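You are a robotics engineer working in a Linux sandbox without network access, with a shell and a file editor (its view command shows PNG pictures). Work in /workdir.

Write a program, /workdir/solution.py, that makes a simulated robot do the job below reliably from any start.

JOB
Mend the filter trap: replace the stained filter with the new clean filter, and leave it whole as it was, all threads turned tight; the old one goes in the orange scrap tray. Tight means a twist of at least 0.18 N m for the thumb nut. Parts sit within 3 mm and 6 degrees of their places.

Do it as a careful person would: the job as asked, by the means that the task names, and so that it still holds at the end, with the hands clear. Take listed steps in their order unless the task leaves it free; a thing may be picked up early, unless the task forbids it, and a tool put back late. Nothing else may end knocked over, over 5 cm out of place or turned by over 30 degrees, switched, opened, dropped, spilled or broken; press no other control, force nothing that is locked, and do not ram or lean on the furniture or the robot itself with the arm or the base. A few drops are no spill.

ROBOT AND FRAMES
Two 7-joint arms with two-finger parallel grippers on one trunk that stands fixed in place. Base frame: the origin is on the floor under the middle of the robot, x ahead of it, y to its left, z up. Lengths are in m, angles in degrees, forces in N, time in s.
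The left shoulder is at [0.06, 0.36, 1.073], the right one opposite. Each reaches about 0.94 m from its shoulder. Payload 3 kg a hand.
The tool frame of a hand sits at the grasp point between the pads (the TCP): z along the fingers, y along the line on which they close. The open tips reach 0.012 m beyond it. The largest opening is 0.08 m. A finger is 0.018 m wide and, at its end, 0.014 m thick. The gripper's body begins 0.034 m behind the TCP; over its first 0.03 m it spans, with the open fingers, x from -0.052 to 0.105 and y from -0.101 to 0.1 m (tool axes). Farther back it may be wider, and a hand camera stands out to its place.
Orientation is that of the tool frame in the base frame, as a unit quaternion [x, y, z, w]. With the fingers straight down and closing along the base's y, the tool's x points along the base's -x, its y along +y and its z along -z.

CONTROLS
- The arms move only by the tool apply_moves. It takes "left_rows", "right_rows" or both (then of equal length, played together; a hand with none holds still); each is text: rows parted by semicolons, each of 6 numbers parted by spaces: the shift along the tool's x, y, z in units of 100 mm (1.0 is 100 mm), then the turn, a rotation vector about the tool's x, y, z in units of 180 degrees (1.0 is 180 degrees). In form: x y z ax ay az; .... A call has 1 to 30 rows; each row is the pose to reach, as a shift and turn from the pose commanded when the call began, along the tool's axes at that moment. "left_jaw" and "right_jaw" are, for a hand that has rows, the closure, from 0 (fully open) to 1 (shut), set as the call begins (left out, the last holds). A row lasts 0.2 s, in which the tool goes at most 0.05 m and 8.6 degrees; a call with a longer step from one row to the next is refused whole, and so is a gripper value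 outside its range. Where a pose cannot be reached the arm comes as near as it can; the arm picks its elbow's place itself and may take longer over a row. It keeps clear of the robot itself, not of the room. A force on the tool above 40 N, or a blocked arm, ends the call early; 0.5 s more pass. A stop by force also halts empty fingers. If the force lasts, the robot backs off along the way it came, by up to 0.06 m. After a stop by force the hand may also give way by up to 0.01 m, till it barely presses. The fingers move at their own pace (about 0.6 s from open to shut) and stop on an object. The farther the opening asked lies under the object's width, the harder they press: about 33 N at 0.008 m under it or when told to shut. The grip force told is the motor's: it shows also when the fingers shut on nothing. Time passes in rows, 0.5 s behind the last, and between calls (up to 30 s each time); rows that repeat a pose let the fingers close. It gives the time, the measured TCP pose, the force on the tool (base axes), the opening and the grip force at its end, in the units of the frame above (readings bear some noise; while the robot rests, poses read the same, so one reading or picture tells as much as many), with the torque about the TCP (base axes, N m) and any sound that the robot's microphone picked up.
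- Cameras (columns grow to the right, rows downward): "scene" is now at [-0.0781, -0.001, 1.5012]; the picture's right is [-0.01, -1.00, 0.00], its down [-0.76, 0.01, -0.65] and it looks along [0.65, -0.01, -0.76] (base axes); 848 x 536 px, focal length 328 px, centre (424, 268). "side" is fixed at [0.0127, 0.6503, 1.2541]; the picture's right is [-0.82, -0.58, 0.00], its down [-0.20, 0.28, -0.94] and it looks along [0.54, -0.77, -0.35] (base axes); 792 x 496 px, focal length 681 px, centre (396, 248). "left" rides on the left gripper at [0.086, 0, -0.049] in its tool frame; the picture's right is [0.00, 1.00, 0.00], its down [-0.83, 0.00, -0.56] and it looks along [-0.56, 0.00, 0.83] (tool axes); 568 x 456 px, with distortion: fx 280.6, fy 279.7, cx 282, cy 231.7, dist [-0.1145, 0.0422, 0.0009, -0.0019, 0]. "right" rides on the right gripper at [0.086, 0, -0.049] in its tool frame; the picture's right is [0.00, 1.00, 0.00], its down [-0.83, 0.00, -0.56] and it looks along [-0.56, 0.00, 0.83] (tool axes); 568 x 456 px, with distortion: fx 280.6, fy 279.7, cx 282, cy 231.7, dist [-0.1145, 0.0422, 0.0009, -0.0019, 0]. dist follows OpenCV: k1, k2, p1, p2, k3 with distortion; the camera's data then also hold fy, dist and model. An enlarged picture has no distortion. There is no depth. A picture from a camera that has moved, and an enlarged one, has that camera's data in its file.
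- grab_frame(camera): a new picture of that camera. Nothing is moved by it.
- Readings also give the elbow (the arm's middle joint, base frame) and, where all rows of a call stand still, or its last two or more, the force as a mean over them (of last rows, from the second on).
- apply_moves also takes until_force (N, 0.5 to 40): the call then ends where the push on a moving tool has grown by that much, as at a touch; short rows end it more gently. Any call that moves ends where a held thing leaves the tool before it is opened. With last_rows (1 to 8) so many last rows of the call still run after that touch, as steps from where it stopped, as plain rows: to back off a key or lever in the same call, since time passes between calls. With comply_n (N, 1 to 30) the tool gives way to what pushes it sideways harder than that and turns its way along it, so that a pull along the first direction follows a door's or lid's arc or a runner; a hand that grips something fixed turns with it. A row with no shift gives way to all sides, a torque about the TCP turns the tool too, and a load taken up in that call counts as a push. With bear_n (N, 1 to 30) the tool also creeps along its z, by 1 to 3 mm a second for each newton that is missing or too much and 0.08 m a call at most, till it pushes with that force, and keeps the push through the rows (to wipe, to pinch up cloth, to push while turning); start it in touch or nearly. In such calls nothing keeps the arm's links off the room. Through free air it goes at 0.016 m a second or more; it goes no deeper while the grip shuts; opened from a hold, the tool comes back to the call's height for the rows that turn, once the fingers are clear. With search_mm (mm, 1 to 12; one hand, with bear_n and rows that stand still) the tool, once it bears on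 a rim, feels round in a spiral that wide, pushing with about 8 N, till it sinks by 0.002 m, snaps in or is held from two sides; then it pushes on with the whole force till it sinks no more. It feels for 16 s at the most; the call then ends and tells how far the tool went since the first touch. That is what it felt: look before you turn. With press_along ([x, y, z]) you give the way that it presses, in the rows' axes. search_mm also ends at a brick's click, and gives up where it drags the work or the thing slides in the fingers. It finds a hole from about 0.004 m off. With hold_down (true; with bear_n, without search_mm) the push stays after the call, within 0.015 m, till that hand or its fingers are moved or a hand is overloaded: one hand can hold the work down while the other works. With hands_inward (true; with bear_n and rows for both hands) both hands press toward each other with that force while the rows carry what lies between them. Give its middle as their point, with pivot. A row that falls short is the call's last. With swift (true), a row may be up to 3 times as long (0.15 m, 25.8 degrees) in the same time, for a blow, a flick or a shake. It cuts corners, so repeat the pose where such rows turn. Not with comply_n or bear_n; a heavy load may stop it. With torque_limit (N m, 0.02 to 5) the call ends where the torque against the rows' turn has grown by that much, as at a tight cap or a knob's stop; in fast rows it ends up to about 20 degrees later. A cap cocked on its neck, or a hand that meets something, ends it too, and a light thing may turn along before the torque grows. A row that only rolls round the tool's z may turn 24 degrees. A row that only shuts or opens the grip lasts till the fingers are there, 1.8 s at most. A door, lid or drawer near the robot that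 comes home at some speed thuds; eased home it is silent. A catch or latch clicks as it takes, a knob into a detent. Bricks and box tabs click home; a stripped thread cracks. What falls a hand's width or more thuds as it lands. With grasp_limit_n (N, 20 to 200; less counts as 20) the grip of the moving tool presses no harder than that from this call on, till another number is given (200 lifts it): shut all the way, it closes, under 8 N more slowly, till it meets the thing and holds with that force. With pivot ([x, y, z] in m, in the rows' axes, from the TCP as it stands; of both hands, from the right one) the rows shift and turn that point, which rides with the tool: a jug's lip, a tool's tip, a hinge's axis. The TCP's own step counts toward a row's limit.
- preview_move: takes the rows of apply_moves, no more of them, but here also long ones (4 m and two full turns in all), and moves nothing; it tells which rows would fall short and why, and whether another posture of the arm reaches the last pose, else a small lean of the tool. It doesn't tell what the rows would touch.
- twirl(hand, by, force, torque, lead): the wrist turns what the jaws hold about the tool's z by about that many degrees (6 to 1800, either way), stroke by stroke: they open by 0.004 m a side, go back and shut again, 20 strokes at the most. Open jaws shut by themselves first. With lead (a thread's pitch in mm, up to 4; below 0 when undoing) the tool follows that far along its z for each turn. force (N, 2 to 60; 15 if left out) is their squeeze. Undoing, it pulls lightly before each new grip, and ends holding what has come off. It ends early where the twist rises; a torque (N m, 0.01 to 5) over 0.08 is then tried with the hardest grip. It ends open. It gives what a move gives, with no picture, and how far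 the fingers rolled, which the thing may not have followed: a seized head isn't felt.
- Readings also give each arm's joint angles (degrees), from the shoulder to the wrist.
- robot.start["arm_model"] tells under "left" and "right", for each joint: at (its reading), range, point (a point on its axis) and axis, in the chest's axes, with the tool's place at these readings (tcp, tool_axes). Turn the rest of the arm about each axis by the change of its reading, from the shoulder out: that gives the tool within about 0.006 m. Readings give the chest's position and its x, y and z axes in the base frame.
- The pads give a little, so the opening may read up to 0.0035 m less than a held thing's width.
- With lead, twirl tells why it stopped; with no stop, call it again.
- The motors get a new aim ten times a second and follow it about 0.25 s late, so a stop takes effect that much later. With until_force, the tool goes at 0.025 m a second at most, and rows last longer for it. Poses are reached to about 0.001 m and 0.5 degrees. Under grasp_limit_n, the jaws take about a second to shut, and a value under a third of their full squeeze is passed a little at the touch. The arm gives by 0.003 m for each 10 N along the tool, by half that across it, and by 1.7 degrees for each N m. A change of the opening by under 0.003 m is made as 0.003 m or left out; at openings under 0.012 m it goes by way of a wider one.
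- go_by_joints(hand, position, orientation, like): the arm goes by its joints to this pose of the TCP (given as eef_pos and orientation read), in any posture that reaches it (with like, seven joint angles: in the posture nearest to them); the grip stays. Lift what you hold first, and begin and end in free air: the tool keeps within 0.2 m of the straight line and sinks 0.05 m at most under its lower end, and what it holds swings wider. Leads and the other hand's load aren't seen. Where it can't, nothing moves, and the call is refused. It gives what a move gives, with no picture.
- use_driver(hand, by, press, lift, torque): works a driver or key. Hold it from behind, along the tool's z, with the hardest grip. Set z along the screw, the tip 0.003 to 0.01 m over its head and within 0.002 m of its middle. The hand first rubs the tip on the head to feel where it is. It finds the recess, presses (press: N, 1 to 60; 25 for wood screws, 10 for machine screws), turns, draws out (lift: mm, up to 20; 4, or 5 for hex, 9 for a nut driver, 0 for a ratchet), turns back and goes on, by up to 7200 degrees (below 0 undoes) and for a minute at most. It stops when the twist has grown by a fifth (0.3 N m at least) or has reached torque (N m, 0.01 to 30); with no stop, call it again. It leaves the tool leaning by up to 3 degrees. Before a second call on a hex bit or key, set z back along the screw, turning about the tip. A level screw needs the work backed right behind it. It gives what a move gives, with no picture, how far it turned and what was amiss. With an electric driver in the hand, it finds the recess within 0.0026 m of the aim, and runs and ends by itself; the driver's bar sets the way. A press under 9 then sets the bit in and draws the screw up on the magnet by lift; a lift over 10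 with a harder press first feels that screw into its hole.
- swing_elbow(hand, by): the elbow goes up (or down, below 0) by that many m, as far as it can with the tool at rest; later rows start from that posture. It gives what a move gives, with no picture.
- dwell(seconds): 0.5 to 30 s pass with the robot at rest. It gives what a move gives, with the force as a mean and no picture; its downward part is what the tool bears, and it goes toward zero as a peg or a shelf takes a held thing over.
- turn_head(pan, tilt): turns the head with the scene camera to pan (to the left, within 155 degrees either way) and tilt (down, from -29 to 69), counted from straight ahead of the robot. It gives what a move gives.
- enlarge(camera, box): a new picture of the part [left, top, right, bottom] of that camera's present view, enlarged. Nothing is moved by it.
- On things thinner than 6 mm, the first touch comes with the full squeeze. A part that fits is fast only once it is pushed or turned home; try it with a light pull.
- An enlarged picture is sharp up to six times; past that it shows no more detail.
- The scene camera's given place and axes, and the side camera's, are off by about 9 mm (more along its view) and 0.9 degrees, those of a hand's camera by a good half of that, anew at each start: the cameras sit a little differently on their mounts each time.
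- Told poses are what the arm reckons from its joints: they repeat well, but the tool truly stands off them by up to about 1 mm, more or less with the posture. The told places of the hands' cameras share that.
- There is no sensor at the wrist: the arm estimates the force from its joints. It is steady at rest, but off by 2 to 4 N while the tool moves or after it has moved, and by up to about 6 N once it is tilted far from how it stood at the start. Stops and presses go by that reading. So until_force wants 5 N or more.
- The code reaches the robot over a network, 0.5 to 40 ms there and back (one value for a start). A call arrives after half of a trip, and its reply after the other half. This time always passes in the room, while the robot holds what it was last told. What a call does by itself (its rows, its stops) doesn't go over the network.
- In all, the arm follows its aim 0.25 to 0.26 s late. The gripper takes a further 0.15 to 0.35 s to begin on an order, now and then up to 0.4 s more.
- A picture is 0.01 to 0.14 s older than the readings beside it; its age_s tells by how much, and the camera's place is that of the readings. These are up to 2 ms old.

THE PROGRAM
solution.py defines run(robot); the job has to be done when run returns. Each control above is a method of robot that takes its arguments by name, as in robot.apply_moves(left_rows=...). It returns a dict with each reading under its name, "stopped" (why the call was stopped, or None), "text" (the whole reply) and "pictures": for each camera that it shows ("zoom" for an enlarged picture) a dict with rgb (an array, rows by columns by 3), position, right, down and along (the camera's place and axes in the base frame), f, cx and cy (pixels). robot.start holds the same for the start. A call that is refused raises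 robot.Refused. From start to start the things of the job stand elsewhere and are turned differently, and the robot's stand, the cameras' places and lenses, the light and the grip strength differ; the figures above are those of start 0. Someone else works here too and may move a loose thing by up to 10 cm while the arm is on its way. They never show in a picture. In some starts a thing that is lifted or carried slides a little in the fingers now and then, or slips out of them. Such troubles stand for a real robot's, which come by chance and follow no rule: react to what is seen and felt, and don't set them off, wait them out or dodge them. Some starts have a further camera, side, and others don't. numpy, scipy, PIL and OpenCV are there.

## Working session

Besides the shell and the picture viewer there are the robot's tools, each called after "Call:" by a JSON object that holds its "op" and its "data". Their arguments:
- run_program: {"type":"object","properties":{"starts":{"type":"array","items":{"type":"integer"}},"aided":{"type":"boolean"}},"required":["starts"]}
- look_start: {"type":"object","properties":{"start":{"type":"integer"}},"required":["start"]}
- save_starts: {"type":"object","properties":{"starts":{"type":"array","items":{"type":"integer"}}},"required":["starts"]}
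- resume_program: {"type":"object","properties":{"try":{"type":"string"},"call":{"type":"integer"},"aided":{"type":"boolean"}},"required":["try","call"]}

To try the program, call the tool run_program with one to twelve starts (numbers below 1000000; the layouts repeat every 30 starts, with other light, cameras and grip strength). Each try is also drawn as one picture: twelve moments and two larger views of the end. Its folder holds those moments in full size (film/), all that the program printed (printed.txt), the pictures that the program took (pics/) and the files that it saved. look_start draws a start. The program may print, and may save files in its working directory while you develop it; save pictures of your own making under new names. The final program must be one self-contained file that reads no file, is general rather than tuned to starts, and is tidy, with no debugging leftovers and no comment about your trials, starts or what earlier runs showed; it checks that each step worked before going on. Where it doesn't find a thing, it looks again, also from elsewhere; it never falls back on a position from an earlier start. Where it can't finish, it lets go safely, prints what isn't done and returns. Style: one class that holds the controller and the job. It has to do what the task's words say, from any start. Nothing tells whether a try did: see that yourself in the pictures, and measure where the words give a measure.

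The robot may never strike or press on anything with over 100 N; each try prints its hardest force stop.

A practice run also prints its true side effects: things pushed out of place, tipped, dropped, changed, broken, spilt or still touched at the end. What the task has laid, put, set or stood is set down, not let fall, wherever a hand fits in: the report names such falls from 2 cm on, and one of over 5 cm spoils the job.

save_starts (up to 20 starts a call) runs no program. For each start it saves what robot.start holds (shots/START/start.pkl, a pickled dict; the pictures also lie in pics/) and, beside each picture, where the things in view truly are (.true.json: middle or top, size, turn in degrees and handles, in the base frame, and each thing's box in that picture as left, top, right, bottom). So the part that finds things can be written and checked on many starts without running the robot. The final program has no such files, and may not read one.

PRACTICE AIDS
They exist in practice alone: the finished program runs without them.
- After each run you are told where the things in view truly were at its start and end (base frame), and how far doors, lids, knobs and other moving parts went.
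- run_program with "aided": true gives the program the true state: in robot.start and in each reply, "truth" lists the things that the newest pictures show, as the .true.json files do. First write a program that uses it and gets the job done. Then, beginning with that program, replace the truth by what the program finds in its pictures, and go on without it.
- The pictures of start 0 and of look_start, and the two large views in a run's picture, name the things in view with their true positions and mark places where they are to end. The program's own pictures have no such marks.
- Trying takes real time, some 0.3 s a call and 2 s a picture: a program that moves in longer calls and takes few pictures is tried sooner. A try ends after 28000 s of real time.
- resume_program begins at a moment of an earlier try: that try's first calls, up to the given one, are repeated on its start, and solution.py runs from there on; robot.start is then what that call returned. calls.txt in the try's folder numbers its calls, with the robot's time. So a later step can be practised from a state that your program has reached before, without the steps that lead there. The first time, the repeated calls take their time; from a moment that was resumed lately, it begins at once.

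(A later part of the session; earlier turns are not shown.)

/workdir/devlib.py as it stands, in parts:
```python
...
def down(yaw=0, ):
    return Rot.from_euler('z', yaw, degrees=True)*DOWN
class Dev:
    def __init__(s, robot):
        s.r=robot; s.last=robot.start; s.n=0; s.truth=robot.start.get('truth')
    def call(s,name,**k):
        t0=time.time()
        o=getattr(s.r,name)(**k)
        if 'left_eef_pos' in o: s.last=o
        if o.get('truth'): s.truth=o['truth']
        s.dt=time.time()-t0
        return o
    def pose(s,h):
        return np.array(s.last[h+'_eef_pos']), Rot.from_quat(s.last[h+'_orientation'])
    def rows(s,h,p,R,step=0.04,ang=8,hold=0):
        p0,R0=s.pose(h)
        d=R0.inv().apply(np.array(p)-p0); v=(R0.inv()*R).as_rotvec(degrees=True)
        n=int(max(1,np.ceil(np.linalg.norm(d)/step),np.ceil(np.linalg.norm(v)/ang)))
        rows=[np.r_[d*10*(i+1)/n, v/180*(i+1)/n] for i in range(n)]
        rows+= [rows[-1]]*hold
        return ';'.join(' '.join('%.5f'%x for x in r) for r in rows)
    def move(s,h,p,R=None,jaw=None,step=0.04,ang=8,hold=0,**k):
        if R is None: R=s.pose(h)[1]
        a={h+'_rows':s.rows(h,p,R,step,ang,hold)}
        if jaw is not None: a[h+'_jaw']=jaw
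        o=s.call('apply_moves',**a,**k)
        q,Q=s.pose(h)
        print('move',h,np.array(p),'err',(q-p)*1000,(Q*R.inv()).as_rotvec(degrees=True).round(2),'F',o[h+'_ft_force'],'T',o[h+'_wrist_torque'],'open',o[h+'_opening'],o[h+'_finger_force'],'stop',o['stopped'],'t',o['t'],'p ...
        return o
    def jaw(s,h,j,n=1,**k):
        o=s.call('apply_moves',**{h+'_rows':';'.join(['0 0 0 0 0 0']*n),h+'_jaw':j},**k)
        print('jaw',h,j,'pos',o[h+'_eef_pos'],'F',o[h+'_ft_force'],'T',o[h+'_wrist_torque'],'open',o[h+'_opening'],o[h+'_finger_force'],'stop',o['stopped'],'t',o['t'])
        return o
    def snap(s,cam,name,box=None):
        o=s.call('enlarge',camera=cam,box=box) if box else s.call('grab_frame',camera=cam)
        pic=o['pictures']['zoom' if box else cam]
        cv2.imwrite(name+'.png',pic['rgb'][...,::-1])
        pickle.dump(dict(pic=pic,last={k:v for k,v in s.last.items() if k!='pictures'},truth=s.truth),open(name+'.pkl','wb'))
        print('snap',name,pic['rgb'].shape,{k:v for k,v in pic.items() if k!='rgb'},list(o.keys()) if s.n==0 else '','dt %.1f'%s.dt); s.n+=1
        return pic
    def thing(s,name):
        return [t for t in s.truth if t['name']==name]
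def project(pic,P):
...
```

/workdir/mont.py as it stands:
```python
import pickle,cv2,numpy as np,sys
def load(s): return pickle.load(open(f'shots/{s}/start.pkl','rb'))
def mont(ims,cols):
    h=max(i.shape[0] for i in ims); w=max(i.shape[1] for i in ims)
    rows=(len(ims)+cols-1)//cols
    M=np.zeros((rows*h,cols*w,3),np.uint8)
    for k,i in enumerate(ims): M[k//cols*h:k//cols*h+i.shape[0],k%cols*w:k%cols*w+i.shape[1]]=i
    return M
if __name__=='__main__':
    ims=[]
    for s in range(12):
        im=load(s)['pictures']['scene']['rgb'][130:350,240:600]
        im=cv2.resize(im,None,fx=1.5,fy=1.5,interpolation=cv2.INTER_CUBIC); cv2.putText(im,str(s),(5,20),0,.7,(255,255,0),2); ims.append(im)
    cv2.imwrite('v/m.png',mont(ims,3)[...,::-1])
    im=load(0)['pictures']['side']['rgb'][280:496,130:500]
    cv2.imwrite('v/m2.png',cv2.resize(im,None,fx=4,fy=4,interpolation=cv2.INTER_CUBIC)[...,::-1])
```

```bash
cd /workdir/runs/003_start0; ls -R . | head -80; cat calls.txt; sed 's/.truth.: \[.*//' printed.txt | cut -c1-900 | grep -v "^\[{'name"
```

```text
.:
a1.pkl
a1.png
a1z.pkl
a1z.png
a2.pkl
a2.png
a2z.pkl
a2z.png
calls.txt
film
film.png
pics
printed.txt
s1.pkl
s1.png
s1z.pkl
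s1z.png
solution.py

./film:
00_0s.png
01_0s.png
02_0s.png
03_0s.png
04_0s.png
05_0s.png
06_5s.png
07_5s.png
08_5s.png
09_5s.png
10_5s.png
11_5s.png

./pics:
000_left.json
000_left.png
000_right.json
000_right.png
000_scene.json
000_scene.png
000_side.json
000_side.png
002_left.json
002_left.png
003_zoom.json
003_zoom.png
005_left.json
005_left.png
006_zoom.json
006_zoom.png
007_zoom.json
007_zoom.png
010_side.json
010_side.png
011_zoom.json
011_zoom.png
1 2.2 s apply_moves
2 2.2 s grab_frame
3 2.3 s enlarge
4 3.2 s apply_moves
5 3.2 s grab_frame
6 3.3 s enlarge
7 3.3 s enlarge
8 4.1 s apply_moves
9 4.8 s apply_moves
10 4.8 s grab_frame
11 4.9 s enlarge
12 4.9 s preview_move
/workdir/runs/003_start0 ['.link', 'solution.py', 'printed.txt', 'pics'] ['Refused', '__class__', '__delattr__', '__dict__', '__dir__', '__doc__', '__eq__', '__firstlineno__', '__format__', '__ge__', '__getattr__', '__getattribute__', '__getstate__', '__gt__', '__hash__', '__init__', '__init_subclass__', '__le__', '__lt__', '__module__', '__ne__', '__new__', '__reduce__', '__reduce_ex__', '__repr__', '__setattr__', '__sizeof__', '__static_attributes__', '__str__', '__subclasshook__', '__weakref__', '_answer', '_n', 'start']
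move left [0.57  0.05  0.926] err [ 0.1 -0.4  0. ] [0.11 0.11 0.  ] F [-0.7, 0.9, 1.7] T [-0.08, -0.05, -0.11] open 0.08 0.1 stop None t 2.2 pics [] dt 0.9
t: 2.2
left_eef_pos: [0.5701, 0.0496, 0.926]
left_orientation: [0.0, 1.0, 0.001, -0.001]
left_ft_force: [-0.7, 0.9, 1.7]
left_wrist_torque: [-0.08, -0.05, -0.11]
left_opening: 0.08
left_finger_force: 0.1
left_joint angles: [15.8, 19.5, 16.2, 116.1, -7.6, 45.5, 36.5]
left_elbow: [0.227, 0.289, 1.3449]
right_eef_pos: [0.6354, -0.2523, 1.1244]
right_orientation: [0.0, 1.0, 0.0, 0.001]
right_ft_force: [0.3, 0.4, 1.3]
right_wrist_torque: [-0.02, -0.05, 0.02]
right_opening: 0.08
right_finger_force: 0.1
right_joint angles: [5.8, 4.7, 5.0, 104.8, -0.5, 70.5, 10.9]
right_elbow: [0.166, -0.3418, 1.381]
left joints allow a turn about the tool's z of: [270.0, -90.0]
chest position: [-0.0001, 0.0002, 1.073]
chest axes: [[1.0, 0.0, 0.0001], [0.0, 1.0, -0.0001], [-0.0001, 0.0001, 1.0]]
head pan, tilt: [-0.7, 49.4]
snap a1 (456, 568, 3) {'position': array([0.4838, 0.0498, 0.9744]), 'right': array([-0.0012,  1.    ,  0.0031]), 'down': array([ 0.8275, -0.0007,  0.5614]), 'along': array([ 0.5614,  0.0033, -0.8275]), 'f': 280.6, 'cx': 282.0, 'cy': 231.7, 'fy': 279.7, 'dist': array([-0.1145,  0.0422,  0.0009, -0.0019,  0.    ]), 'model': 'radial', 'age_s': 0.044} ['stopped', 'text', 'taken', 'truth', 'pictures'] dt 0.6
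snap a1z (453, 568, 3) {'position': array([0.4837, 0.0496, 0.9743]), 'right': array([-0.0006,  1.    ,  0.0027]), 'down': array([ 0.8275, -0.0009,  0.5614]), 'along': array([ 0.5614,  0.0026, -0.8275]), 'f': 541.5, 'cx': 284.9, 'cy': 268.0, 'age_s': 0.027}  dt 0.6
move left [0.57  0.1   0.866] err [-0.2  0.   0.8] [-0.11 -0.11 -0.11] F [-0.1, -1.6, 0.6] T [0.47, 0.07, -0.2] open 0.08 0.0 stop None t 3.2 pics [] dt 0.5
snap a2 (456, 568, 3) {'position': array([0.483 , 0.1006, 0.9145]), 'right': array([ 0.0002,  1.    , -0.0011]), 'down': array([0.8263, 0.0004, 0.5632]), 'along': array([ 0.5632, -0.001 , -0.8263]), 'f': 280.6, 'cx': 282.0, 'cy': 231.7, 'fy': 279.7, 'dist': array([-0.1145,  0.0422,  0.0009, -0.0019,  0.    ]), 'model': 'radial', 'age_s': 0.026}  dt 0.5
3.69 times; it has an f, cx and cy of its own
snap a2z (453, 568, 3) {'position': array([0.4832, 0.1009, 0.9143]), 'right': array([-0.0006,  1.    , -0.0002]), 'down': array([0.8265, 0.0005, 0.5628]), 'along': array([ 0.5628,  0.0001, -0.8265]), 'f': 1034.5, 'cx': 290.8, 'cy': 36.1, 'age_s': 0.039}  dt 0.4
move left [0.57  0.1   0.866] err [-0.4  0.3 -0.6] [0. 0. 0.] F [0.1, -1.9, 1.9] T [0.45, 0.05, -0.13] open 0.08 0.1 stop None t 4.1 pics [] dt 0.5
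move left [0.57  0.1   0.866] err [ 0.7  0.4 -0.9] [0. 0. 0.] F [-0.4, -2.4, 2.0] T [0.45, 0.0, -0.23] open 0.08 0.0 stop None t 4.8 pics [] dt 0.5
snap s1 (496, 792, 3) {'position': array([0.0127, 0.6503, 1.2541]), 'right': array([-0.8171, -0.5765,  0.    ]), 'down': array([-0.1997,  0.2831, -0.9381]), 'along': array([ 0.5408, -0.7665, -0.3465]), 'f': 681.4, 'cx': 396.0, 'cy': 248.0, 'age_s': 0.076}  dt 0.6
snap s1z (496, 792, 3) {'position': array([0.0127, 0.6503, 1.2541]), 'right': array([-0.8171, -0.5765,  0.    ]), 'down': array([-0.1997,  0.2831, -0.9381]), 'along': array([ 0.5408, -0.7665, -0.3465]), 'f': 2816.3, 'cx': 734.9, 'cy': -177.7, 'age_s': 0.069}  dt 0.5
{'stopped': None, 'text': 'left hand would fall short: row 2 (row 2: the arm is stretched; short by 0.146 m and 0.0 degrees; no clear posture reaches the last pose from here)', 'left hand would fall short': 'row 2 (row 2: the arm is stretched; short by 0.146 m and 0.0 degrees; no clear posture reaches the last pose from here)', 
```

```bash
cd /workdir; cat > mk.py <<'E'
import sys,cv2,numpy as np
from mont import mont
out=sys.argv[1]; cols=int(sys.argv[2])
ims=[cv2.imread(f) for f in sys.argv[3:]]
for i,f in zip(ims,sys.argv[3:]): cv2.putText(i,f.split('/')[-1],(5,15),0,.5,(0,255,255),1)
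cv2.imwrite(out,mont(ims,cols))
E
R=runs/003_start0; python3 mk.py v/m.png 3 $R/a1.png $R/a1z.png $R/s1z.png $R/a2.png $R/a2z.png $R/s1.png; cat $R/pics/00[2356]*.json
```

```text
{"position": [0.4838, 0.0498, 0.9744], "right": [-0.0012, 1.0, 0.0031], "down": [0.8275, -0.0007, 0.5614], "along": [0.5614, 0.0033, -0.8275], "f": 280.6, "cx": 282.0, "cy": 231.7, "fy": 279.7, "dist": [-0.1145, 0.0422, 0.0009, -0.0019, 0], "model": "radial", "age_s": 0.044}{"position": [0.4837, 0.0496, 0.9743], "right": [-0.0006, 1.0, 0.0027], "down": [0.8275, -0.0009, 0.5614], "along": [0.5614, 0.0026, -0.8275], "f": 541.5, "cx": 284.9, "cy": 268.0, "age_s": 0.027}{"position": [0.483, 0.1006, 0.9145], "right": [0.0002, 1.0, -0.0011], "down": [0.8263, 0.0004, 0.5632], "along": [0.5632, -0.001, -0.8263], "f": 280.6, "cx": 282.0, "cy": 231.7, "fy": 279.7, "dist": [-0.1145, 0.0422, 0.0009, -0.0019, 0], "model": "radial", "age_s": 0.026}{"position": [0.4831, 0.1008, 0.9143], "right": [-0.0002, 1.0, -0.0005], "down": [0.8265, 0.0004, 0.5629], "along": [0.5629, -0.0003, -0.8265], "f": 1034.5, "cx": 290.8, "cy": 36.1, "age_s": 0.043}
```

View /workdir/v/m.png

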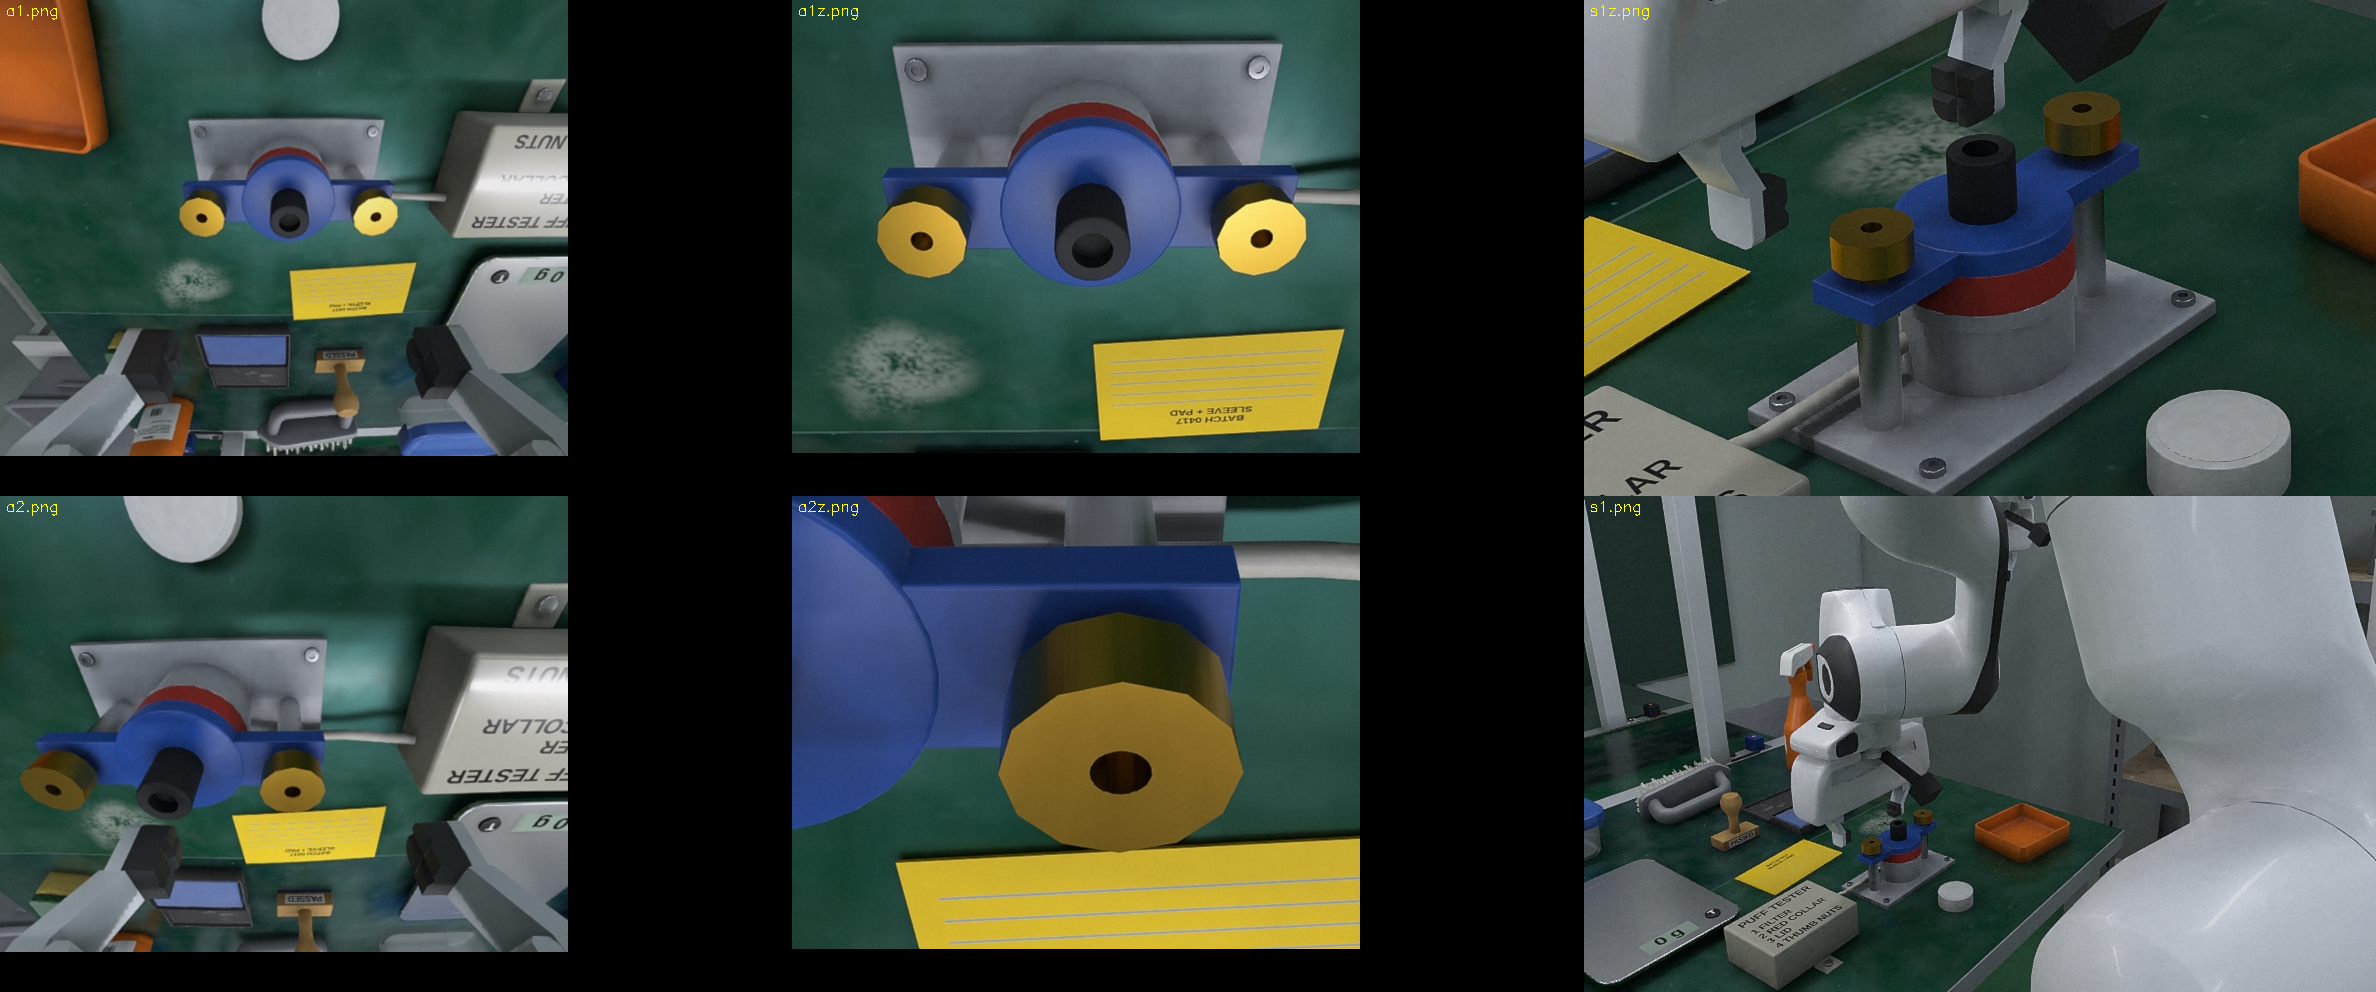

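```bash
cd /workdir; python3 - <<'E'
s=open('devlib.py').read()
s=s.replace("s.r=robot; s.last=robot.start;","s.r=robot; s.last=robot.start; s.cmd={h:s.pose(h) for h in ('left','right')};")
s=s.replace("        p0,R0=s.pose(h)\n","        p0,R0=s.cmd[h]\n")
s=s.replace("if R is None: R=s.pose(h)[1]","if R is None: R=s.cmd[h][1]")
s=s.replace("        q,Q=s.pose(h)\n","        q,Q=s.pose(h)\n        s.cmd[h]=(np.array(p,float),R) if not o['stopped'] and not any(x in k for x in('bear_n','comply_n')) else (q,Q)\n")
s=s.replace("    def thing(s,name):","""    def twirl(s,h,**k):
        o=s.call('twirl',hand=h,**k); s.cmd[h]=s.pose(h)
        print('twirl',k,s.brief(o,h))
        return o
    def brief(s,o,h):
        oth='right' if h=='left' else 'left'
        return {k:v for k,v in o.items() if k not in('text','truth','pictures','chest position','chest axes','head pan, tilt') and not k.startswith(oth) and 'elbow' not in k}
    def show(s):
        for t in s.truth:
            if any(k in t['name'] for k in('filter','collar','lid','nut')): print('      T',t['name'],t['centre'],t['yaw'],t['tilt'],t['foot_top_z'])
    def thing(s,name):""")
s=s.replace("{k:v for k,v in pic.items() if k!='rgb'},list(o.keys()) if s.n==0 else '',","")
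s=s.replace("    def thing(s,name):","""    def zoom(s,cam,name,P,half):
        pic=s.call('grab_frame',camera=cam)['pictures'][cam]; u=project(pic,P); H,W=pic['rgb'].shape[:2]
        hv=half*H/W
        x=np.clip(u[0],half,W-half); y=np.clip(u[1],hv,H-hv)
        return s.snap(cam,name,[int(x-half),int(y-hv),int(x+half),int(y+hv)])
    def thing(s,name):""")
open('devlib.py','w').write(s)
E
cat > exp.py <<'E'
def run(robot):
    d=Dev(robot)
    c=np.array([0.57,0.05,0.833]); n=c+[0,0.05,0]
    d.move('left',n+[0,0,0.05],down(0),jaw=0.5)
    for i in range(3):
        o=d.call('dwell',seconds=0.5); print(o['left_eef_pos'],o['left_ft_force'],o['left_wrist_torque'])
    d.move('left',n,down(0),step=0.02,hold=2)
    d.zoom('left','b0',n,100)
    d.jaw('left',1,grasp_limit_n=20)
    d.zoom('left','b1',n,100)
    for i in range(8):
        o=d.twirl('left',by=-360,lead=-1,force=30)
        if i==0: print(o['text'])
        d.zoom('side','c%d'%i,n,70); d.show()
        if o['left_opening']<0.028: break
E
cat devlib.py exp.py > solution.py
```

```text
(no output)
```

Call:
{"op": "run_program", "data": {"starts": [0], "aided": true}}

```text
start 0: the program ran to its end; ended at 221 s after 28 calls; force stops 0; side effects: trap nut is still touched; picture: runs/004_start0/film.png
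truly, at the start (base frame, m): clean filter middle [0.47, 0.057, 0.769], turned -167.0 degrees; red collar middle [0.57, 0.05, 0.803], turned -90.0 degrees; trap lid middle [0.57, 0.05, 0.825], turned -90.0 degrees; thumb nut middle [0.57, 0.1, 0.826], turned -90.0 degrees; thumb nut middle [0.57, 0.0, 0.826], turned -90.0 degrees; orange scrap tray top [0.488, -0.13, 0.764], turned 81.0 degrees; bench scale tare button middle [0.674, 0.265, 0.779], slid to -0.0 (shut 0.0, open 0.002); bench scale middle [0.76, 0.32, 0.769], turned -90.0 degrees; scrap tray middle [0.488, -0.13, 0.774], turned 81.0 degrees; cleaning spray trigger middle [0.99, -0.179, 0.94], turned to -0.0 degrees (shut 0.0, open 20.0); batch card middle [0.71, 0.12, 0.761], turned -86.0 degrees; sponge middle [0.83, -0.14, 0.776]; vaporiser core middle [0.708, 0.513, 0.772], turned -86.0 degrees
truly, at the end (base frame, m): clean filter middle [0.47, 0.057, 0.769], turned -167.0 degrees; red collar middle [0.57, 0.05, 0.803], turned -90.0 degrees; trap lid middle [0.57, 0.05, 0.825], turned -90.0 degrees; thumb nut middle [0.57, 0.1, 0.837], turned -88.0 degrees; thumb nut middle [0.57, 0.0, 0.826], turned -90.0 degrees; orange scrap tray top [0.488, -0.13, 0.764], turned 81.0 degrees; batch card middle [0.71, 0.12, 0.761], turned -86.0 degrees; bench scale tare button middle [0.674, 0.265, 0.779], slid to -0.0 (shut 0.0, open 0.002); scrap tray middle [0.488, -0.13, 0.774], turned 81.0 degrees; rubber stamp middle [0.83, 0.12, 0.799], turned -90.0 degrees; ink pad middle [0.835, 0.0, 0.768], turned -90.0 degrees; bench scale middle [0.76, 0.32, 0.769], turned -90.0 degrees; sponge middle [0.83, -0.14, 0.776]; cleaning spray trigger middle [0.99, -0.179, 0.94], turned to -0.0 degrees (shut 0.0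, open 20.0); bench brush middle [0.99, 0.085, 0.786], turned -90.0 degrees; vaporiser core middle [0.708, 0.513, 0.772], turned -86.0 degrees
truly, parts that move: bench scale tare button slides from 0 (shut) to 2 (open) mm: -0 at the start, -0 to -0 on the way, -0 at the end; cleaning spray trigger turns from 0 (shut) to 20 (open) degrees: -0 at the start, -0 to -0 on the way, -0 at the end
0.81]
      T trap lid [0.57, 0.05, 0.825] -90.0 0 [0.81, 0.84]
      T thumb nut [0.57, 0.1, 0.829] -90.0 0 [0.821, 0.837]
      T thumb nut [0.57, 0.0, 0.826] -90.0 0 [0.818, 0.834]
twirl {'by': -360, 'lead': -1, 'force': 30} {'stopped': None, 't': 152.0, 'left_eef_pos': [0.57, 0.0997, 0.8362], 'left_orientation': [-0.008, 1.0, 0.004, -0.005], 'left_ft_force': [-0.5, -0.6, 0.3], 'left_mean force': [-0.51, -0.66, 0.32], 'left_wrist_torque': [0.18, -0.08, -0.18], 'left_opening': 0.0394, 'left_finger_force': 0.1, 'left_joint angles': [37.7, 25.9, -10.4, 121.7, 8.0, 33.7, 22.5], 'fingers rolled': -360.0, 'strokes': 4}
snap c3 (496, 792, 3) dt 0.5
      T clean filter [0.47, 0.057, 0.769] -167.0 0 [0.76, 0.778]
      T red collar [0.57, 0.05, 0.803] -90.0 0 [0.796, 0.81]
      T trap lid [0.57, 0.05, 0.825] -90.0 0 [0.81, 0.84]
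      T thumb nut [0.57, 0.1, 0.83] -89.0 0 [0.822, 0.838]
      T thumb nut [0.57, 0.0, 0.826] -90.0 0 [0.818, 0.834]
twirl {'by': -360, 'lead': -1, 'force': 30} {'stopped': None, 't': 187.7, 'left_eef_pos': [0.5698, 0.0995, 0.837], 'left_orientation': [-0.011, 1.0, 0.002, -0.007], 'left_ft_force': [0.0, 1.9, 0.2], 'left_mean force': [0.04, 1.94, 0.21], 'left_wrist_torque': [-0.09, -0.1, -0.38], 'left_opening': 0.0394, 'left_finger_force': 0.0, 'left_joint angles': [38.3, 25.8, -11.0, 121.7, 9.0, 34.0, 22.1], 'fingers rolled': -360.0, 'strokes': 4}
snap c4 (496, 792, 3) dt 0.6
      T clean filter [0.47, 0.057, 0.769] -167.0 0 [0.76, 0.778]
      T red collar [0.57, 0.05, 0.803] -90.0 0 [0.796, 0.81]
      T trap lid [0.57, 0.05, 0.825] -90.0 0 [0.81, 0.84]
      T thumb nut [0.57, 0.1, 0.831] -89.0 0 [0.823, 0.839]
      T thumb nut [0.57, 0.0, 0.826] -90.0 0 [0.818, 0.834]
twirl {'by': -360, 'lead': -1, 'force': 30} {'stopped': 'it has come off its thread and is still held', 't': 221.4, 'left_eef_pos': [0.57, 0.1001, 0.8425], 'left_orientation': [-0.014, 1.0, 0.002, -0.009], 'left_ft_force': [0.8, -0.3, -1.2], 'left_wrist_torque': [0.25, 0.02, -0.31], 'left_opening': 0.0253, 'left_finger_force': 32.9, 'left_joint angles': [39.3, 25.3, -12.1, 121.6, 9.5, 34.9, 22.0], 'fingers rolled': -360.0, 'strokes': 4}
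snap c5 (496, 792, 3) dt 0.8
      T clean filter [0.47, 0.057, 0.769] -167.0 0 [0.76, 0.778]
      T red collar [0.57, 0.05, 0.803] -90.0 0 [0.796, 0.81]
      T trap lid [0.57, 0.05, 0.825] -90.0 0 [0.81, 0.84]
      T thumb nut [0.57, 0.1, 0.837] -88.0 0 [0.829, 0.845]
      T thumb nut [0.57, 0.0, 0.826] -90.0 0 [0.818, 0.834]
```

```bash
cd /workdir; R=runs/004_start0; grep -v " T [crt][lre]" $R/printed.txt | cut -c1-600; cat $R/calls.txt | tr '\n' ';'; python3 mk.py v/m.png 2 $R/b0.png $R/b1.png $R/c0.png $R/c5.png
```

```text
move left [0.57  0.1   0.883] err [-0.4  0.2  0.2] [0.11 0.   0.  ] F [-0.5, 0.8, 1.9] T [-0.03, -0.05, -0.07] open 0.04 0.1 stop None t 2.2 pics [] dt 1.3
[0.5697, 0.1001, 0.8829] [-0.2, 0.5, 1.8] [-0.02, -0.02, -0.07]
[0.5697, 0.1001, 0.883] [-0.2, 0.5, 1.8] [0.01, -0.04, -0.08]
[0.5697, 0.1001, 0.883] [-0.2, 0.6, 1.8] [-0.02, -0.02, -0.08]
move left [0.57  0.1   0.833] err [-0.1 -0.4 -0.1] [0. 0. 0.] F [1.1, -1.0, 2.2] T [0.44, 0.14, -0.17] open 0.04 0.1 stop None t 6.8 pics [] dt 1.0
snap b0 (453, 568, 3) dt 0.5
jaw left 1 pos [0.5699, 0.0997, 0.833] F [1.1, -0.7, 2.2] T [0.44, 0.13, -0.19] open 0.0254 18.9 stop None t 8.4
snap b1 (453, 568, 3) dt 0.5
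twirl {'by': -360, 'lead': -1, 'force': 30} {'stopped': None, 't': 44.1, 'left_eef_pos': [0.5698, 0.0995, 0.8346], 'left_orientation': [-0.002, 1.0, 0.003, -0.001], 'left_ft_force': [-0.6, 1.1, 0.6], 'left_mean force': [-0.59, 1.06, 0.61], 'left_wrist_torque': [0.05, 0.03, -0.34], 'left_opening': 0.0394, 'left_finger_force': 0.1, 'left_joint angles': [35.7, 25.8, -8.3, 122.1, 6.3, 32.7, 23.1], 'fingers rolled': -360.0, 'strokes': 4}
t: 44.1
left_eef_pos: [0.5698, 0.0995, 0.8346]
left_orientation: [-0.002, 1.0, 0.003, -0.001]
left_ft_force: [-0.6, 1.1, 0.6]
left_mean force: [-0.59, 1.06, 0.61]
left_wrist_torque: [0.05, 0.03, -0.34]
left_opening: 0.0394
left_finger_force: 0.1
left_joint angles: [35.7, 25.8, -8.3, 122.1, 6.3, 32.7, 23.1]
left_elbow: [0.2379, 0.247, 1.322]
right_eef_pos: [0.6356, -0.2523, 1.124]
right_orientation: [0.0, 1.0, 0.0, 0.001]
right_ft_force: [3.1, -0.5, 0.0]
right_mean force: [3.12, -0.56, -0.03]
right_wrist_torque: [0.19, 0.29, -0.09]
right_opening: 0.08
right_finger_force: 0.2
right_joint angles: [5.8, 4.7, 5.0, 104.8, -0.5, 70.5, 10.9]
right_elbow: [0.166, -0.3418, 1.381]
chest position: [-0.0, 0.0001, 1.073]
chest axes: [[1.0, 0.0, 0.0], [0.0, 1.0, 0.0], [0.0, 0.0, 1.0]]
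head pan, tilt: [-0.7, 49.4]
fingers rolled: -360.0
strokes: 4
snap c0 (496, 792, 3) dt 0.5
      T thumb nut [0.57, 0.1, 0.827] -90.0 0 [0.819, 0.835]
      T thumb nut [0.57, 0.0, 0.826] -90.0 0 [0.818, 0.834]
twirl {'by': -360, 'lead': -1, 'force': 30} {'stopped': None, 't': 80.1, 'left_eef_pos': [0.5698, 0.0996, 0.8352], 'left_orientation': [-0.002, 1.0, 0.004, -0.003], 'left_ft_force': [0.0, -1.4, 1.6], 'left_mean force': [0.04, -1.43, 1.58], 'left_wrist_torque': [0.36, -0.05, -0.19], 'left_opening': 0.0394, 'left_finger_force': 0.0, 'left_joint angles': [37.1, 25.9, -9.7, 121.9, 7.2, 33.3, 22.4], 'fingers rolled': -360.0, 'strokes': 4}
snap c1 (496, 792, 3) dt 0.5
      T thumb nut [0.57, 0.1, 0.828] -90.0 0 [0.82, 0.836]
      T thumb nut [0.57, 0.0, 0.826] -90.0 0 [0.818, 0.834]
twirl {'by': -360, 'lead': -1, 'force': 30} {'stopped': None, 't': 115.8, 'left_eef_pos': [0.57, 0.0996, 0.8357], 'left_orientation': [-0.003, 1.0, 0.005, -0.004], 'left_ft_force': [0.6, -1.0, 0.1], 'left_mean force': [0.57, -1.0, 0.12], 'left_wrist_torque': [0.24, 0.0, -0.3], 'left_opening': 0.0394, 'left_finger_force': 0.0, 'left_joint angles': [36.8, 25.9, -9.4, 121.8, 6.9, 33.5, 22.8], 'fingers rolled': -360.0, 'strokes': 4}
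snap c2 (496, 792, 3) dt 0.5
      T thumb nut [0.57, 0.1, 0.829] -90.0 0 [0.821, 0.837]
      T thumb nut [0.57, 0.0, 0.826] -90.0 0 [0.818, 0.834]
twirl {'by': -360, 'lead': -1, 'force': 30} {'stopped': None, 't': 152.0, 'left_eef_pos': [0.57, 0.0997, 0.8362], 'left_orientation': [-0.008, 1.0, 0.004, -0.005], 'left_ft_force': [-0.5, -0.6, 0.3], 'left_mean force': [-0.51, -0.66, 0.32], 'left_wrist_torque': [0.18, -0.08, -0.18], 'left_opening': 0.0394, 'left_finger_force': 0.1, 'left_joint angles': [37.7, 25.9, -10.4, 121.7, 8.0, 33.7, 22.5], 'fingers rolled': -360.0, 'strokes': 4}
snap c3 (496, 792, 3) dt 0.5
      T thumb nut [0.57, 0.1, 0.83] -89.0 0 [0.822, 0.838]
      T thumb nut [0.57, 0.0, 0.826] -90.0 0 [0.818, 0.834]
twirl {'by': -360, 'lead': -1, 'force': 30} {'stopped': None, 't': 187.7, 'left_eef_pos': [0.5698, 0.0995, 0.837], 'left_orientation': [-0.011, 1.0, 0.002, -0.007], 'left_ft_force': [0.0, 1.9, 0.2], 'left_mean force': [0.04, 1.94, 0.21], 'left_wrist_torque': [-0.09, -0.1, -0.38], 'left_opening': 0.0394, 'left_finger_force': 0.0, 'left_joint angles': [38.3, 25.8, -11.0, 121.7, 9.0, 34.0, 22.1], 'fingers rolled': -360.0, 'strokes': 4}
snap c4 (496, 792, 3) dt 0.6
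      T thumb nut [0.57, 0.1, 0.831] -89.0 0 [0.823, 0.839]
      T thumb nut [0.57, 0.0, 0.826] -90.0 0 [0.818, 0.834]
twirl {'by': -360, 'lead': -1, 'force': 30} {'stopped': 'it has come off its thread and is still held', 't': 221.4, 'left_eef_pos': [0.57, 0.1001, 0.8425], 'left_orientation': [-0.014, 1.0, 0.002, -0.009], 'left_ft_force': [0.8, -0.3, -1.2], 'left_wrist_torque': [0.25, 0.02, -0.31], 'left_opening': 0.0253, 'left_finger_force': 32.9, 'left_joint angles': [39.3, 25.3, -12.1, 121.6, 9.5, 34.9, 22.0], 'fingers rolled': -360.0, 'strokes': 4}
snap c5 (496, 792, 3) dt 0.8
      T thumb nut [0.57, 0.1, 0.837] -88.0 0 [0.829, 0.845]
      T thumb nut [0.57, 0.0, 0.826] -90.0 0 [0.818, 0.834]
1 2.2 s apply_moves;2 3.2 s dwell;3 4.2 s dwell;4 5.2 s dwell;5 6.8 s apply_moves;6 6.8 s grab_frame;7 6.8 s enlarge;8 8.4 s apply_moves;9 8.4 s grab_frame;10 8.4 s enlarge;11 44.1 s twirl;12 44.1 s grab_frame;13 44.1 s enlarge;14 80.1 s twirl;15 80.1 s grab_frame;16 80.2 s enlarge;17 115.8 s twirl;18 115.8 s grab_frame;19 115.9 s enlarge;20 152.0 s twirl;21 152.0 s grab_frame;22 152.0 s enlarge;23 187.7 s twirl;24 187.7 s grab_frame;25 187.8 s enlarge;26 221.4 s twirl;27 221.4 s grab_frame;28 221.4 s enlarge;
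```

View /workdir/v/m.png

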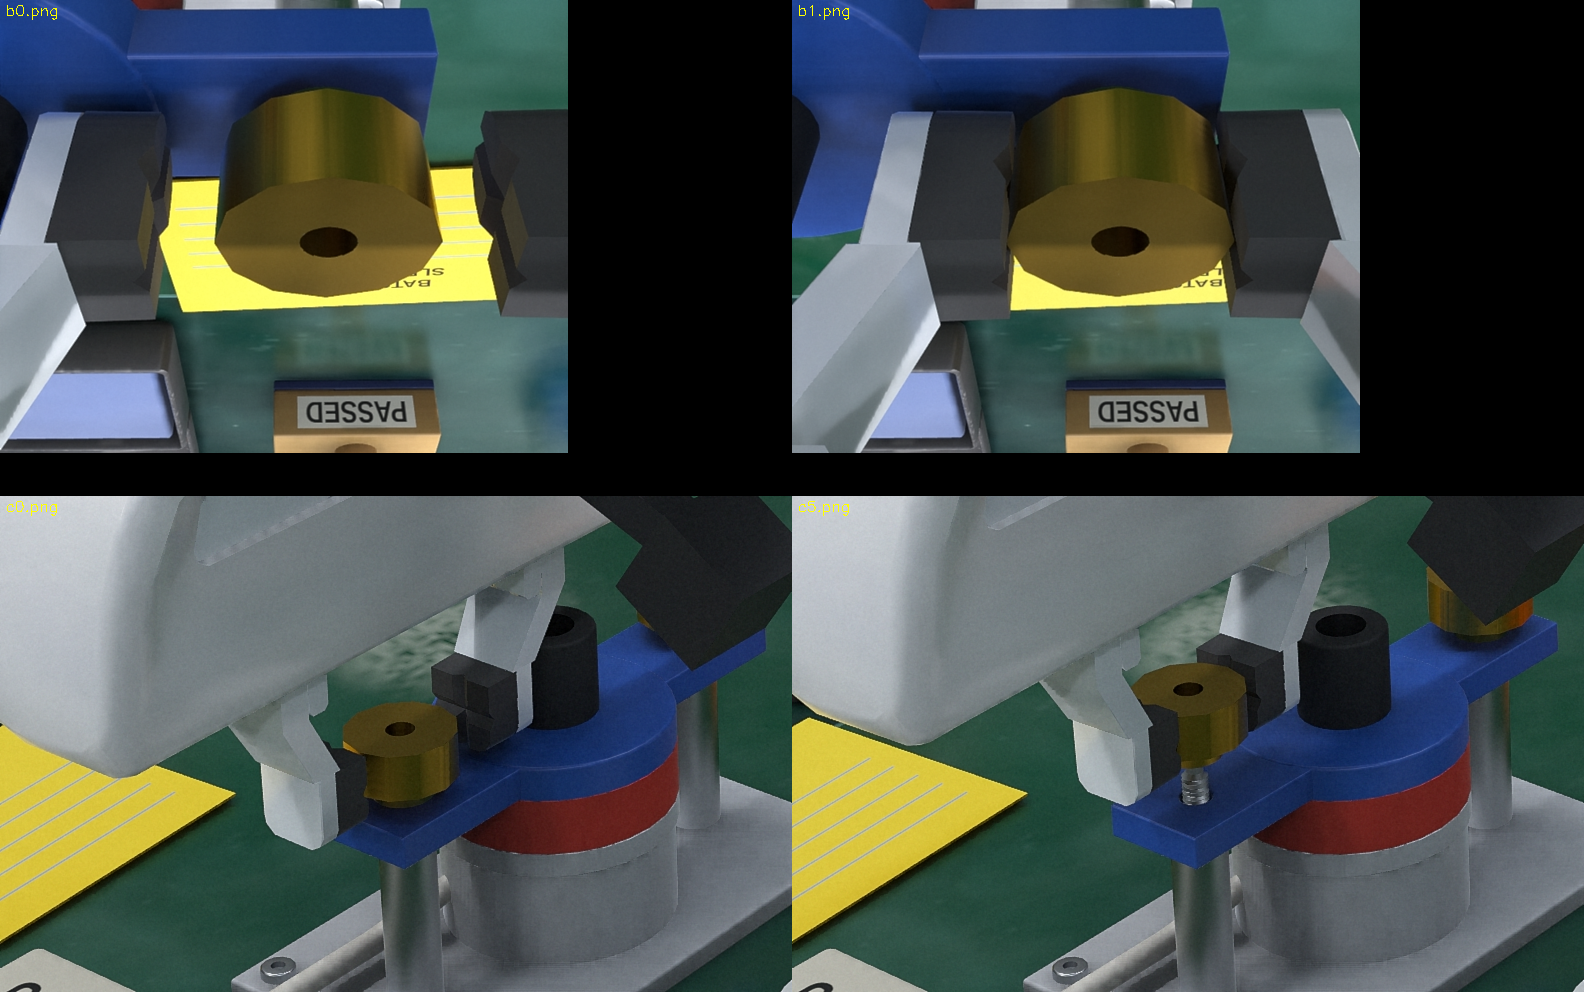

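```bash
cd /workdir; cat > exp.py <<'E'
def run(robot):
    d=Dev(robot); L='left'; D=down(0)
    c=np.array([0.57,0.05,0.833]); n=c+[0,0.05,0]
    def put(xy,z,jaw,R=D):
        p=d.cmd[L][0]
        d.move(L,[p[0],p[1],0.90],R)
        d.move(L,[xy[0],xy[1],0.90],R)
        d.move(L,[xy[0],xy[1],z+0.006],R,hold=1)
        d.move(L,[xy[0],xy[1],z-0.003],R,step=0.001,until_force=6)
        d.jaw(L,jaw,n=2)
        d.move(L,[xy[0],xy[1],0.90],R)
    d.move(L,n+[0,0,0.04],D)
    d.zoom('side','d0',n,40)
    d.zoom(L,'d1',n+[0,0,0.02],110); d.show()
    put((0.44,0.15),0.775,0.5)
    n=c-[0,0.05,0]
    d.move(L,n+[0,0,0.05],D,jaw=0.5)
    d.move(L,n,D,step=0.02,hold=1)
    o=d.twirl(L,by=-1800,lead=-1,force=30)
    d.move(L,n+[0,0,0.005],D)
    o=d.twirl(L,by=-720,lead=-1,force=30)
    put((0.44,0.22),0.775,0.5)
    d.move(L,c+[0,0,0.06],D,jaw=0)
    d.zoom(L,'d2',c,150); d.zoom('side','d3',c,60); d.show()
    d.move(L,c+[0,0,0.03],D,jaw=0.5)
    d.move(L,c+[0,0,0.0],D,step=0.02,hold=1)
    d.jaw(L,1,grasp_limit_n=30)
    d.move(L,c+[0,0,0.03],D,step=0.005,until_force=15)
    d.zoom(L,'d4',c,200); d.zoom('side','d5',c,60); d.show()
    put((0.44,0.35),0.783,0.5)
    d.move(L,c+[0,0,0.04],D,jaw=0)
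    d.zoom(L,'d6',c-[0,0,0.03],150); d.zoom('side','d7',c,60); d.show()
    R=down(90)
    d.move(L,c+[0,0,0.04],R,jaw=0)
    d.move(L,[0.57,0.05,0.810],R,step=0.02,hold=1)
    d.jaw(L,1,grasp_limit_n=20)
    d.zoom(L,'d8',c-[0,0,0.03],200); d.zoom('side','d9',c,60); d.show()
    d.move(L,[0.57,0.05,0.85],R,step=0.005,until_force=15)
    d.zoom(L,'e0',c,250); d.zoom('side','e1',c,60); d.show()
    put((0.62,-0.10),0.774,0,R)
    d.move(L,c+[0,0,0.04],D,jaw=0)
    d.zoom(L,'e2',c-[0,0,0.03],150); d.zoom('side','e3',c,60); d.show()
    d.snap('scene','e4')
E
cat devlib.py exp.py > solution.py
```

```text
(no output)
```

Call:
{"op": "resume_program", "data": {"try": "004_start0", "call": 26, "aided": true}}

```text
start 0: the program ran to its end; ended at 415 s after 70 calls; force stops 1, the hardest at 40 N; side effects: none; picture: runs/005_start0/film.png
truly, at the start (base frame, m): clean filter middle [0.47, 0.057, 0.769], turned -167.0 degrees; red collar middle [0.57, 0.05, 0.803], turned -90.0 degrees; trap lid middle [0.57, 0.05, 0.825], turned -90.0 degrees; thumb nut middle [0.57, 0.1, 0.826], turned -90.0 degrees; thumb nut middle [0.57, 0.0, 0.826], turned -90.0 degrees; orange scrap tray top [0.488, -0.13, 0.764], turned 81.0 degrees; bench scale tare button middle [0.674, 0.265, 0.779], slid to -0.0 (shut 0.0, open 0.002); bench scale middle [0.76, 0.32, 0.769], turned -90.0 degrees; scrap tray middle [0.488, -0.13, 0.774], turned 81.0 degrees; cleaning spray trigger middle [0.99, -0.179, 0.94], turned to -0.0 degrees (shut 0.0, open 20.0); batch card middle [0.71, 0.12, 0.761], turned -86.0 degrees; sponge middle [0.83, -0.14, 0.776]; vaporiser core middle [0.708, 0.513, 0.772], turned -86.0 degrees
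truly, at the end (base frame, m): clean filter middle [0.47, 0.057, 0.769], turned -167.0 degrees; red collar middle [0.569, 0.05, 0.803], turned -85.0 degrees; trap lid middle [0.559, 0.05, 0.825], turned -77.0 degrees; thumb nut middle [0.441, 0.15, 0.768], turned -89.0 degrees; thumb nut middle [0.57, 0.0, 0.83], turned 13.0 degrees; stained filter middle [0.57, 0.05, 0.799], turned -87.0 degrees; orange scrap tray top [0.488, -0.13, 0.764], turned 81.0 degrees; batch card middle [0.71, 0.12, 0.761], turned -86.0 degrees; scrap tray middle [0.488, -0.13, 0.774], turned 81.0 degrees; bench scale tare button middle [0.674, 0.265, 0.779], slid to -0.0 (shut 0.0, open 0.002); ink pad middle [0.835, 0.0, 0.768], turned -90.0 degrees; rubber stamp middle [0.83, 0.12, 0.799], turned -90.0 degrees; sponge middle [0.83, -0.14, 0.776]; bench scale middle [0.76, 0.32, 0.769], turned -90.0 degrees; cleaning spray trigger middle [0.99, -0.179, 0.94], turned to -0.0 degrees (shut 0.0, open 20.0); bench brush middle [0.99, 0.085, 0.786], turned -90.0 degrees
truly, parts that move: bench scale tare button slides from 0 (shut) to 2 (open) mm: -0 at the start, -0 to -0 on the way, -0 at the end; cleaning spray trigger turns from 0 (shut) to 20 (open) degrees: -0 at the start, -0 to -0 on the way, -0 at the end
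.1   0.4 -18.3] [0.   0.16 0.16] F [0.5, 2.1, -1.9] T [0.18, 0.12, -0.29] open 0.0576 17.2 stop stopped in row 7 (left hand): the force on the tool changed by as much as was asked; the commanded pose now lies on the row's line, as far along as the tool got t 403.1 pics [] dt 3.4
snap e0 (453, 568, 3) dt 0.5
snap e1 (496, 792, 3) dt 0.6
      T clean filter [0.47, 0.057, 0.769] -167.0 0 [0.76, 0.778]
      T red collar [0.57, 0.05, 0.817] -88.0 13 [0.803, 0.831]
      T trap lid [0.57, 0.046, 0.839] -89.0 13 [0.809, 0.869]
      T thumb nut [0.441, 0.15, 0.768] -89.0 0 [0.76, 0.776]
      T thumb nut [0.57, 0.0, 0.83] 11.0 0 [0.822, 0.838]
      T stained filter [0.57, 0.051, 0.799] -86.0 0 [0.79, 0.808]
move left [0.5699 0.0504 0.9   ] err [-0.2 -0.7 -0.9] [ 0.   -0.49  0.  ] F [0.3, 0.9, 1.3] T [0.09, -0.05, -0.22] open 0.0343 0.1 stop stopped in row 2 (left hand): the held thing left the tool; the commanded pose is now the measured one t 404.3 pics [] dt 1.8
move left [ 0.62 -0.1   0.9 ] err [-0.4 -0.4 -0.4] [ 0.08  0.08 -0.16] F [1.0, 0.4, 0.1] T [0.06, 0.12, -0.27] open 0.0 14.5 stop None t 405.7 pics [] dt 1.5
move left [ 0.62 -0.1   0.78] err [ 0.4 -0.2 -0.3] [ 0.16 -0.16 -0.16] F [0.7, -1.1, 1.3] T [0.32, 0.05, -0.29] open 0.0 14.8 stop None t 407.0 pics [] dt 1.2
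move left [ 0.62  -0.1    0.771] err [ 0.4 -0.2  1.6] [ 0.08 -0.08 -0.16] F [0.5, 0.0, 3.9] T [0.05, -0.18, -0.16] open 0.0 14.9 stop None t 409.6 pics [] dt 1.7
jaw left 0 pos [0.6214, -0.0998, 0.7725] F [0.2, -1.6, 1.6] T [0.32, -0.13, -0.15] open 0.073 1.0 stop stopped in row 1 (left hand): the force on the tool passed its limit at 40 N (the readings are from after the stop); the commanded pose is now the measured one t 410.8
move left [ 0.62 -0.1   0.9 ] err [1.2 0.7 1.6] [ 0.    0.16 -0.08] F [1.3, -0.6, 1.4] T [0.21, 0.09, -0.34] open 0.0706 0.0 stop None t 412.1 pics [] dt 0.7
move left [0.57  0.05  0.873] err [ 1.5 -0.3  1.7] [-0.34 -0.11 -0.34] F [0.2, 0.3, 2.4] T [0.09, 0.09, -0.24] open 0.0796 0.1 stop None t 415.1 pics [] dt 2.0
snap e2 (453, 568, 3) dt 0.5
snap e3 (496, 792, 3) dt 0.5
      T clean filter [0.47, 0.057, 0.769] -167.0 0 [0.76, 0.778]
      T red collar [0.569, 0.05, 0.803] -85.0 0 [0.796, 0.81]
      T trap lid [0.559, 0.05, 0.825] -77.0 0 [0.81, 0.84]
      T thumb nut [0.441, 0.15, 0.768] -89.0 0 [0.76, 0.776]
      T thumb nut [0.57, 0.0, 0.83] 13.0 0 [0.822, 0.838]
      T stained filter [0.57, 0.05, 0.799] -87.0 0 [0.79, 0.808]
snap e4 (536, 848, 3) dt 0.6
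```

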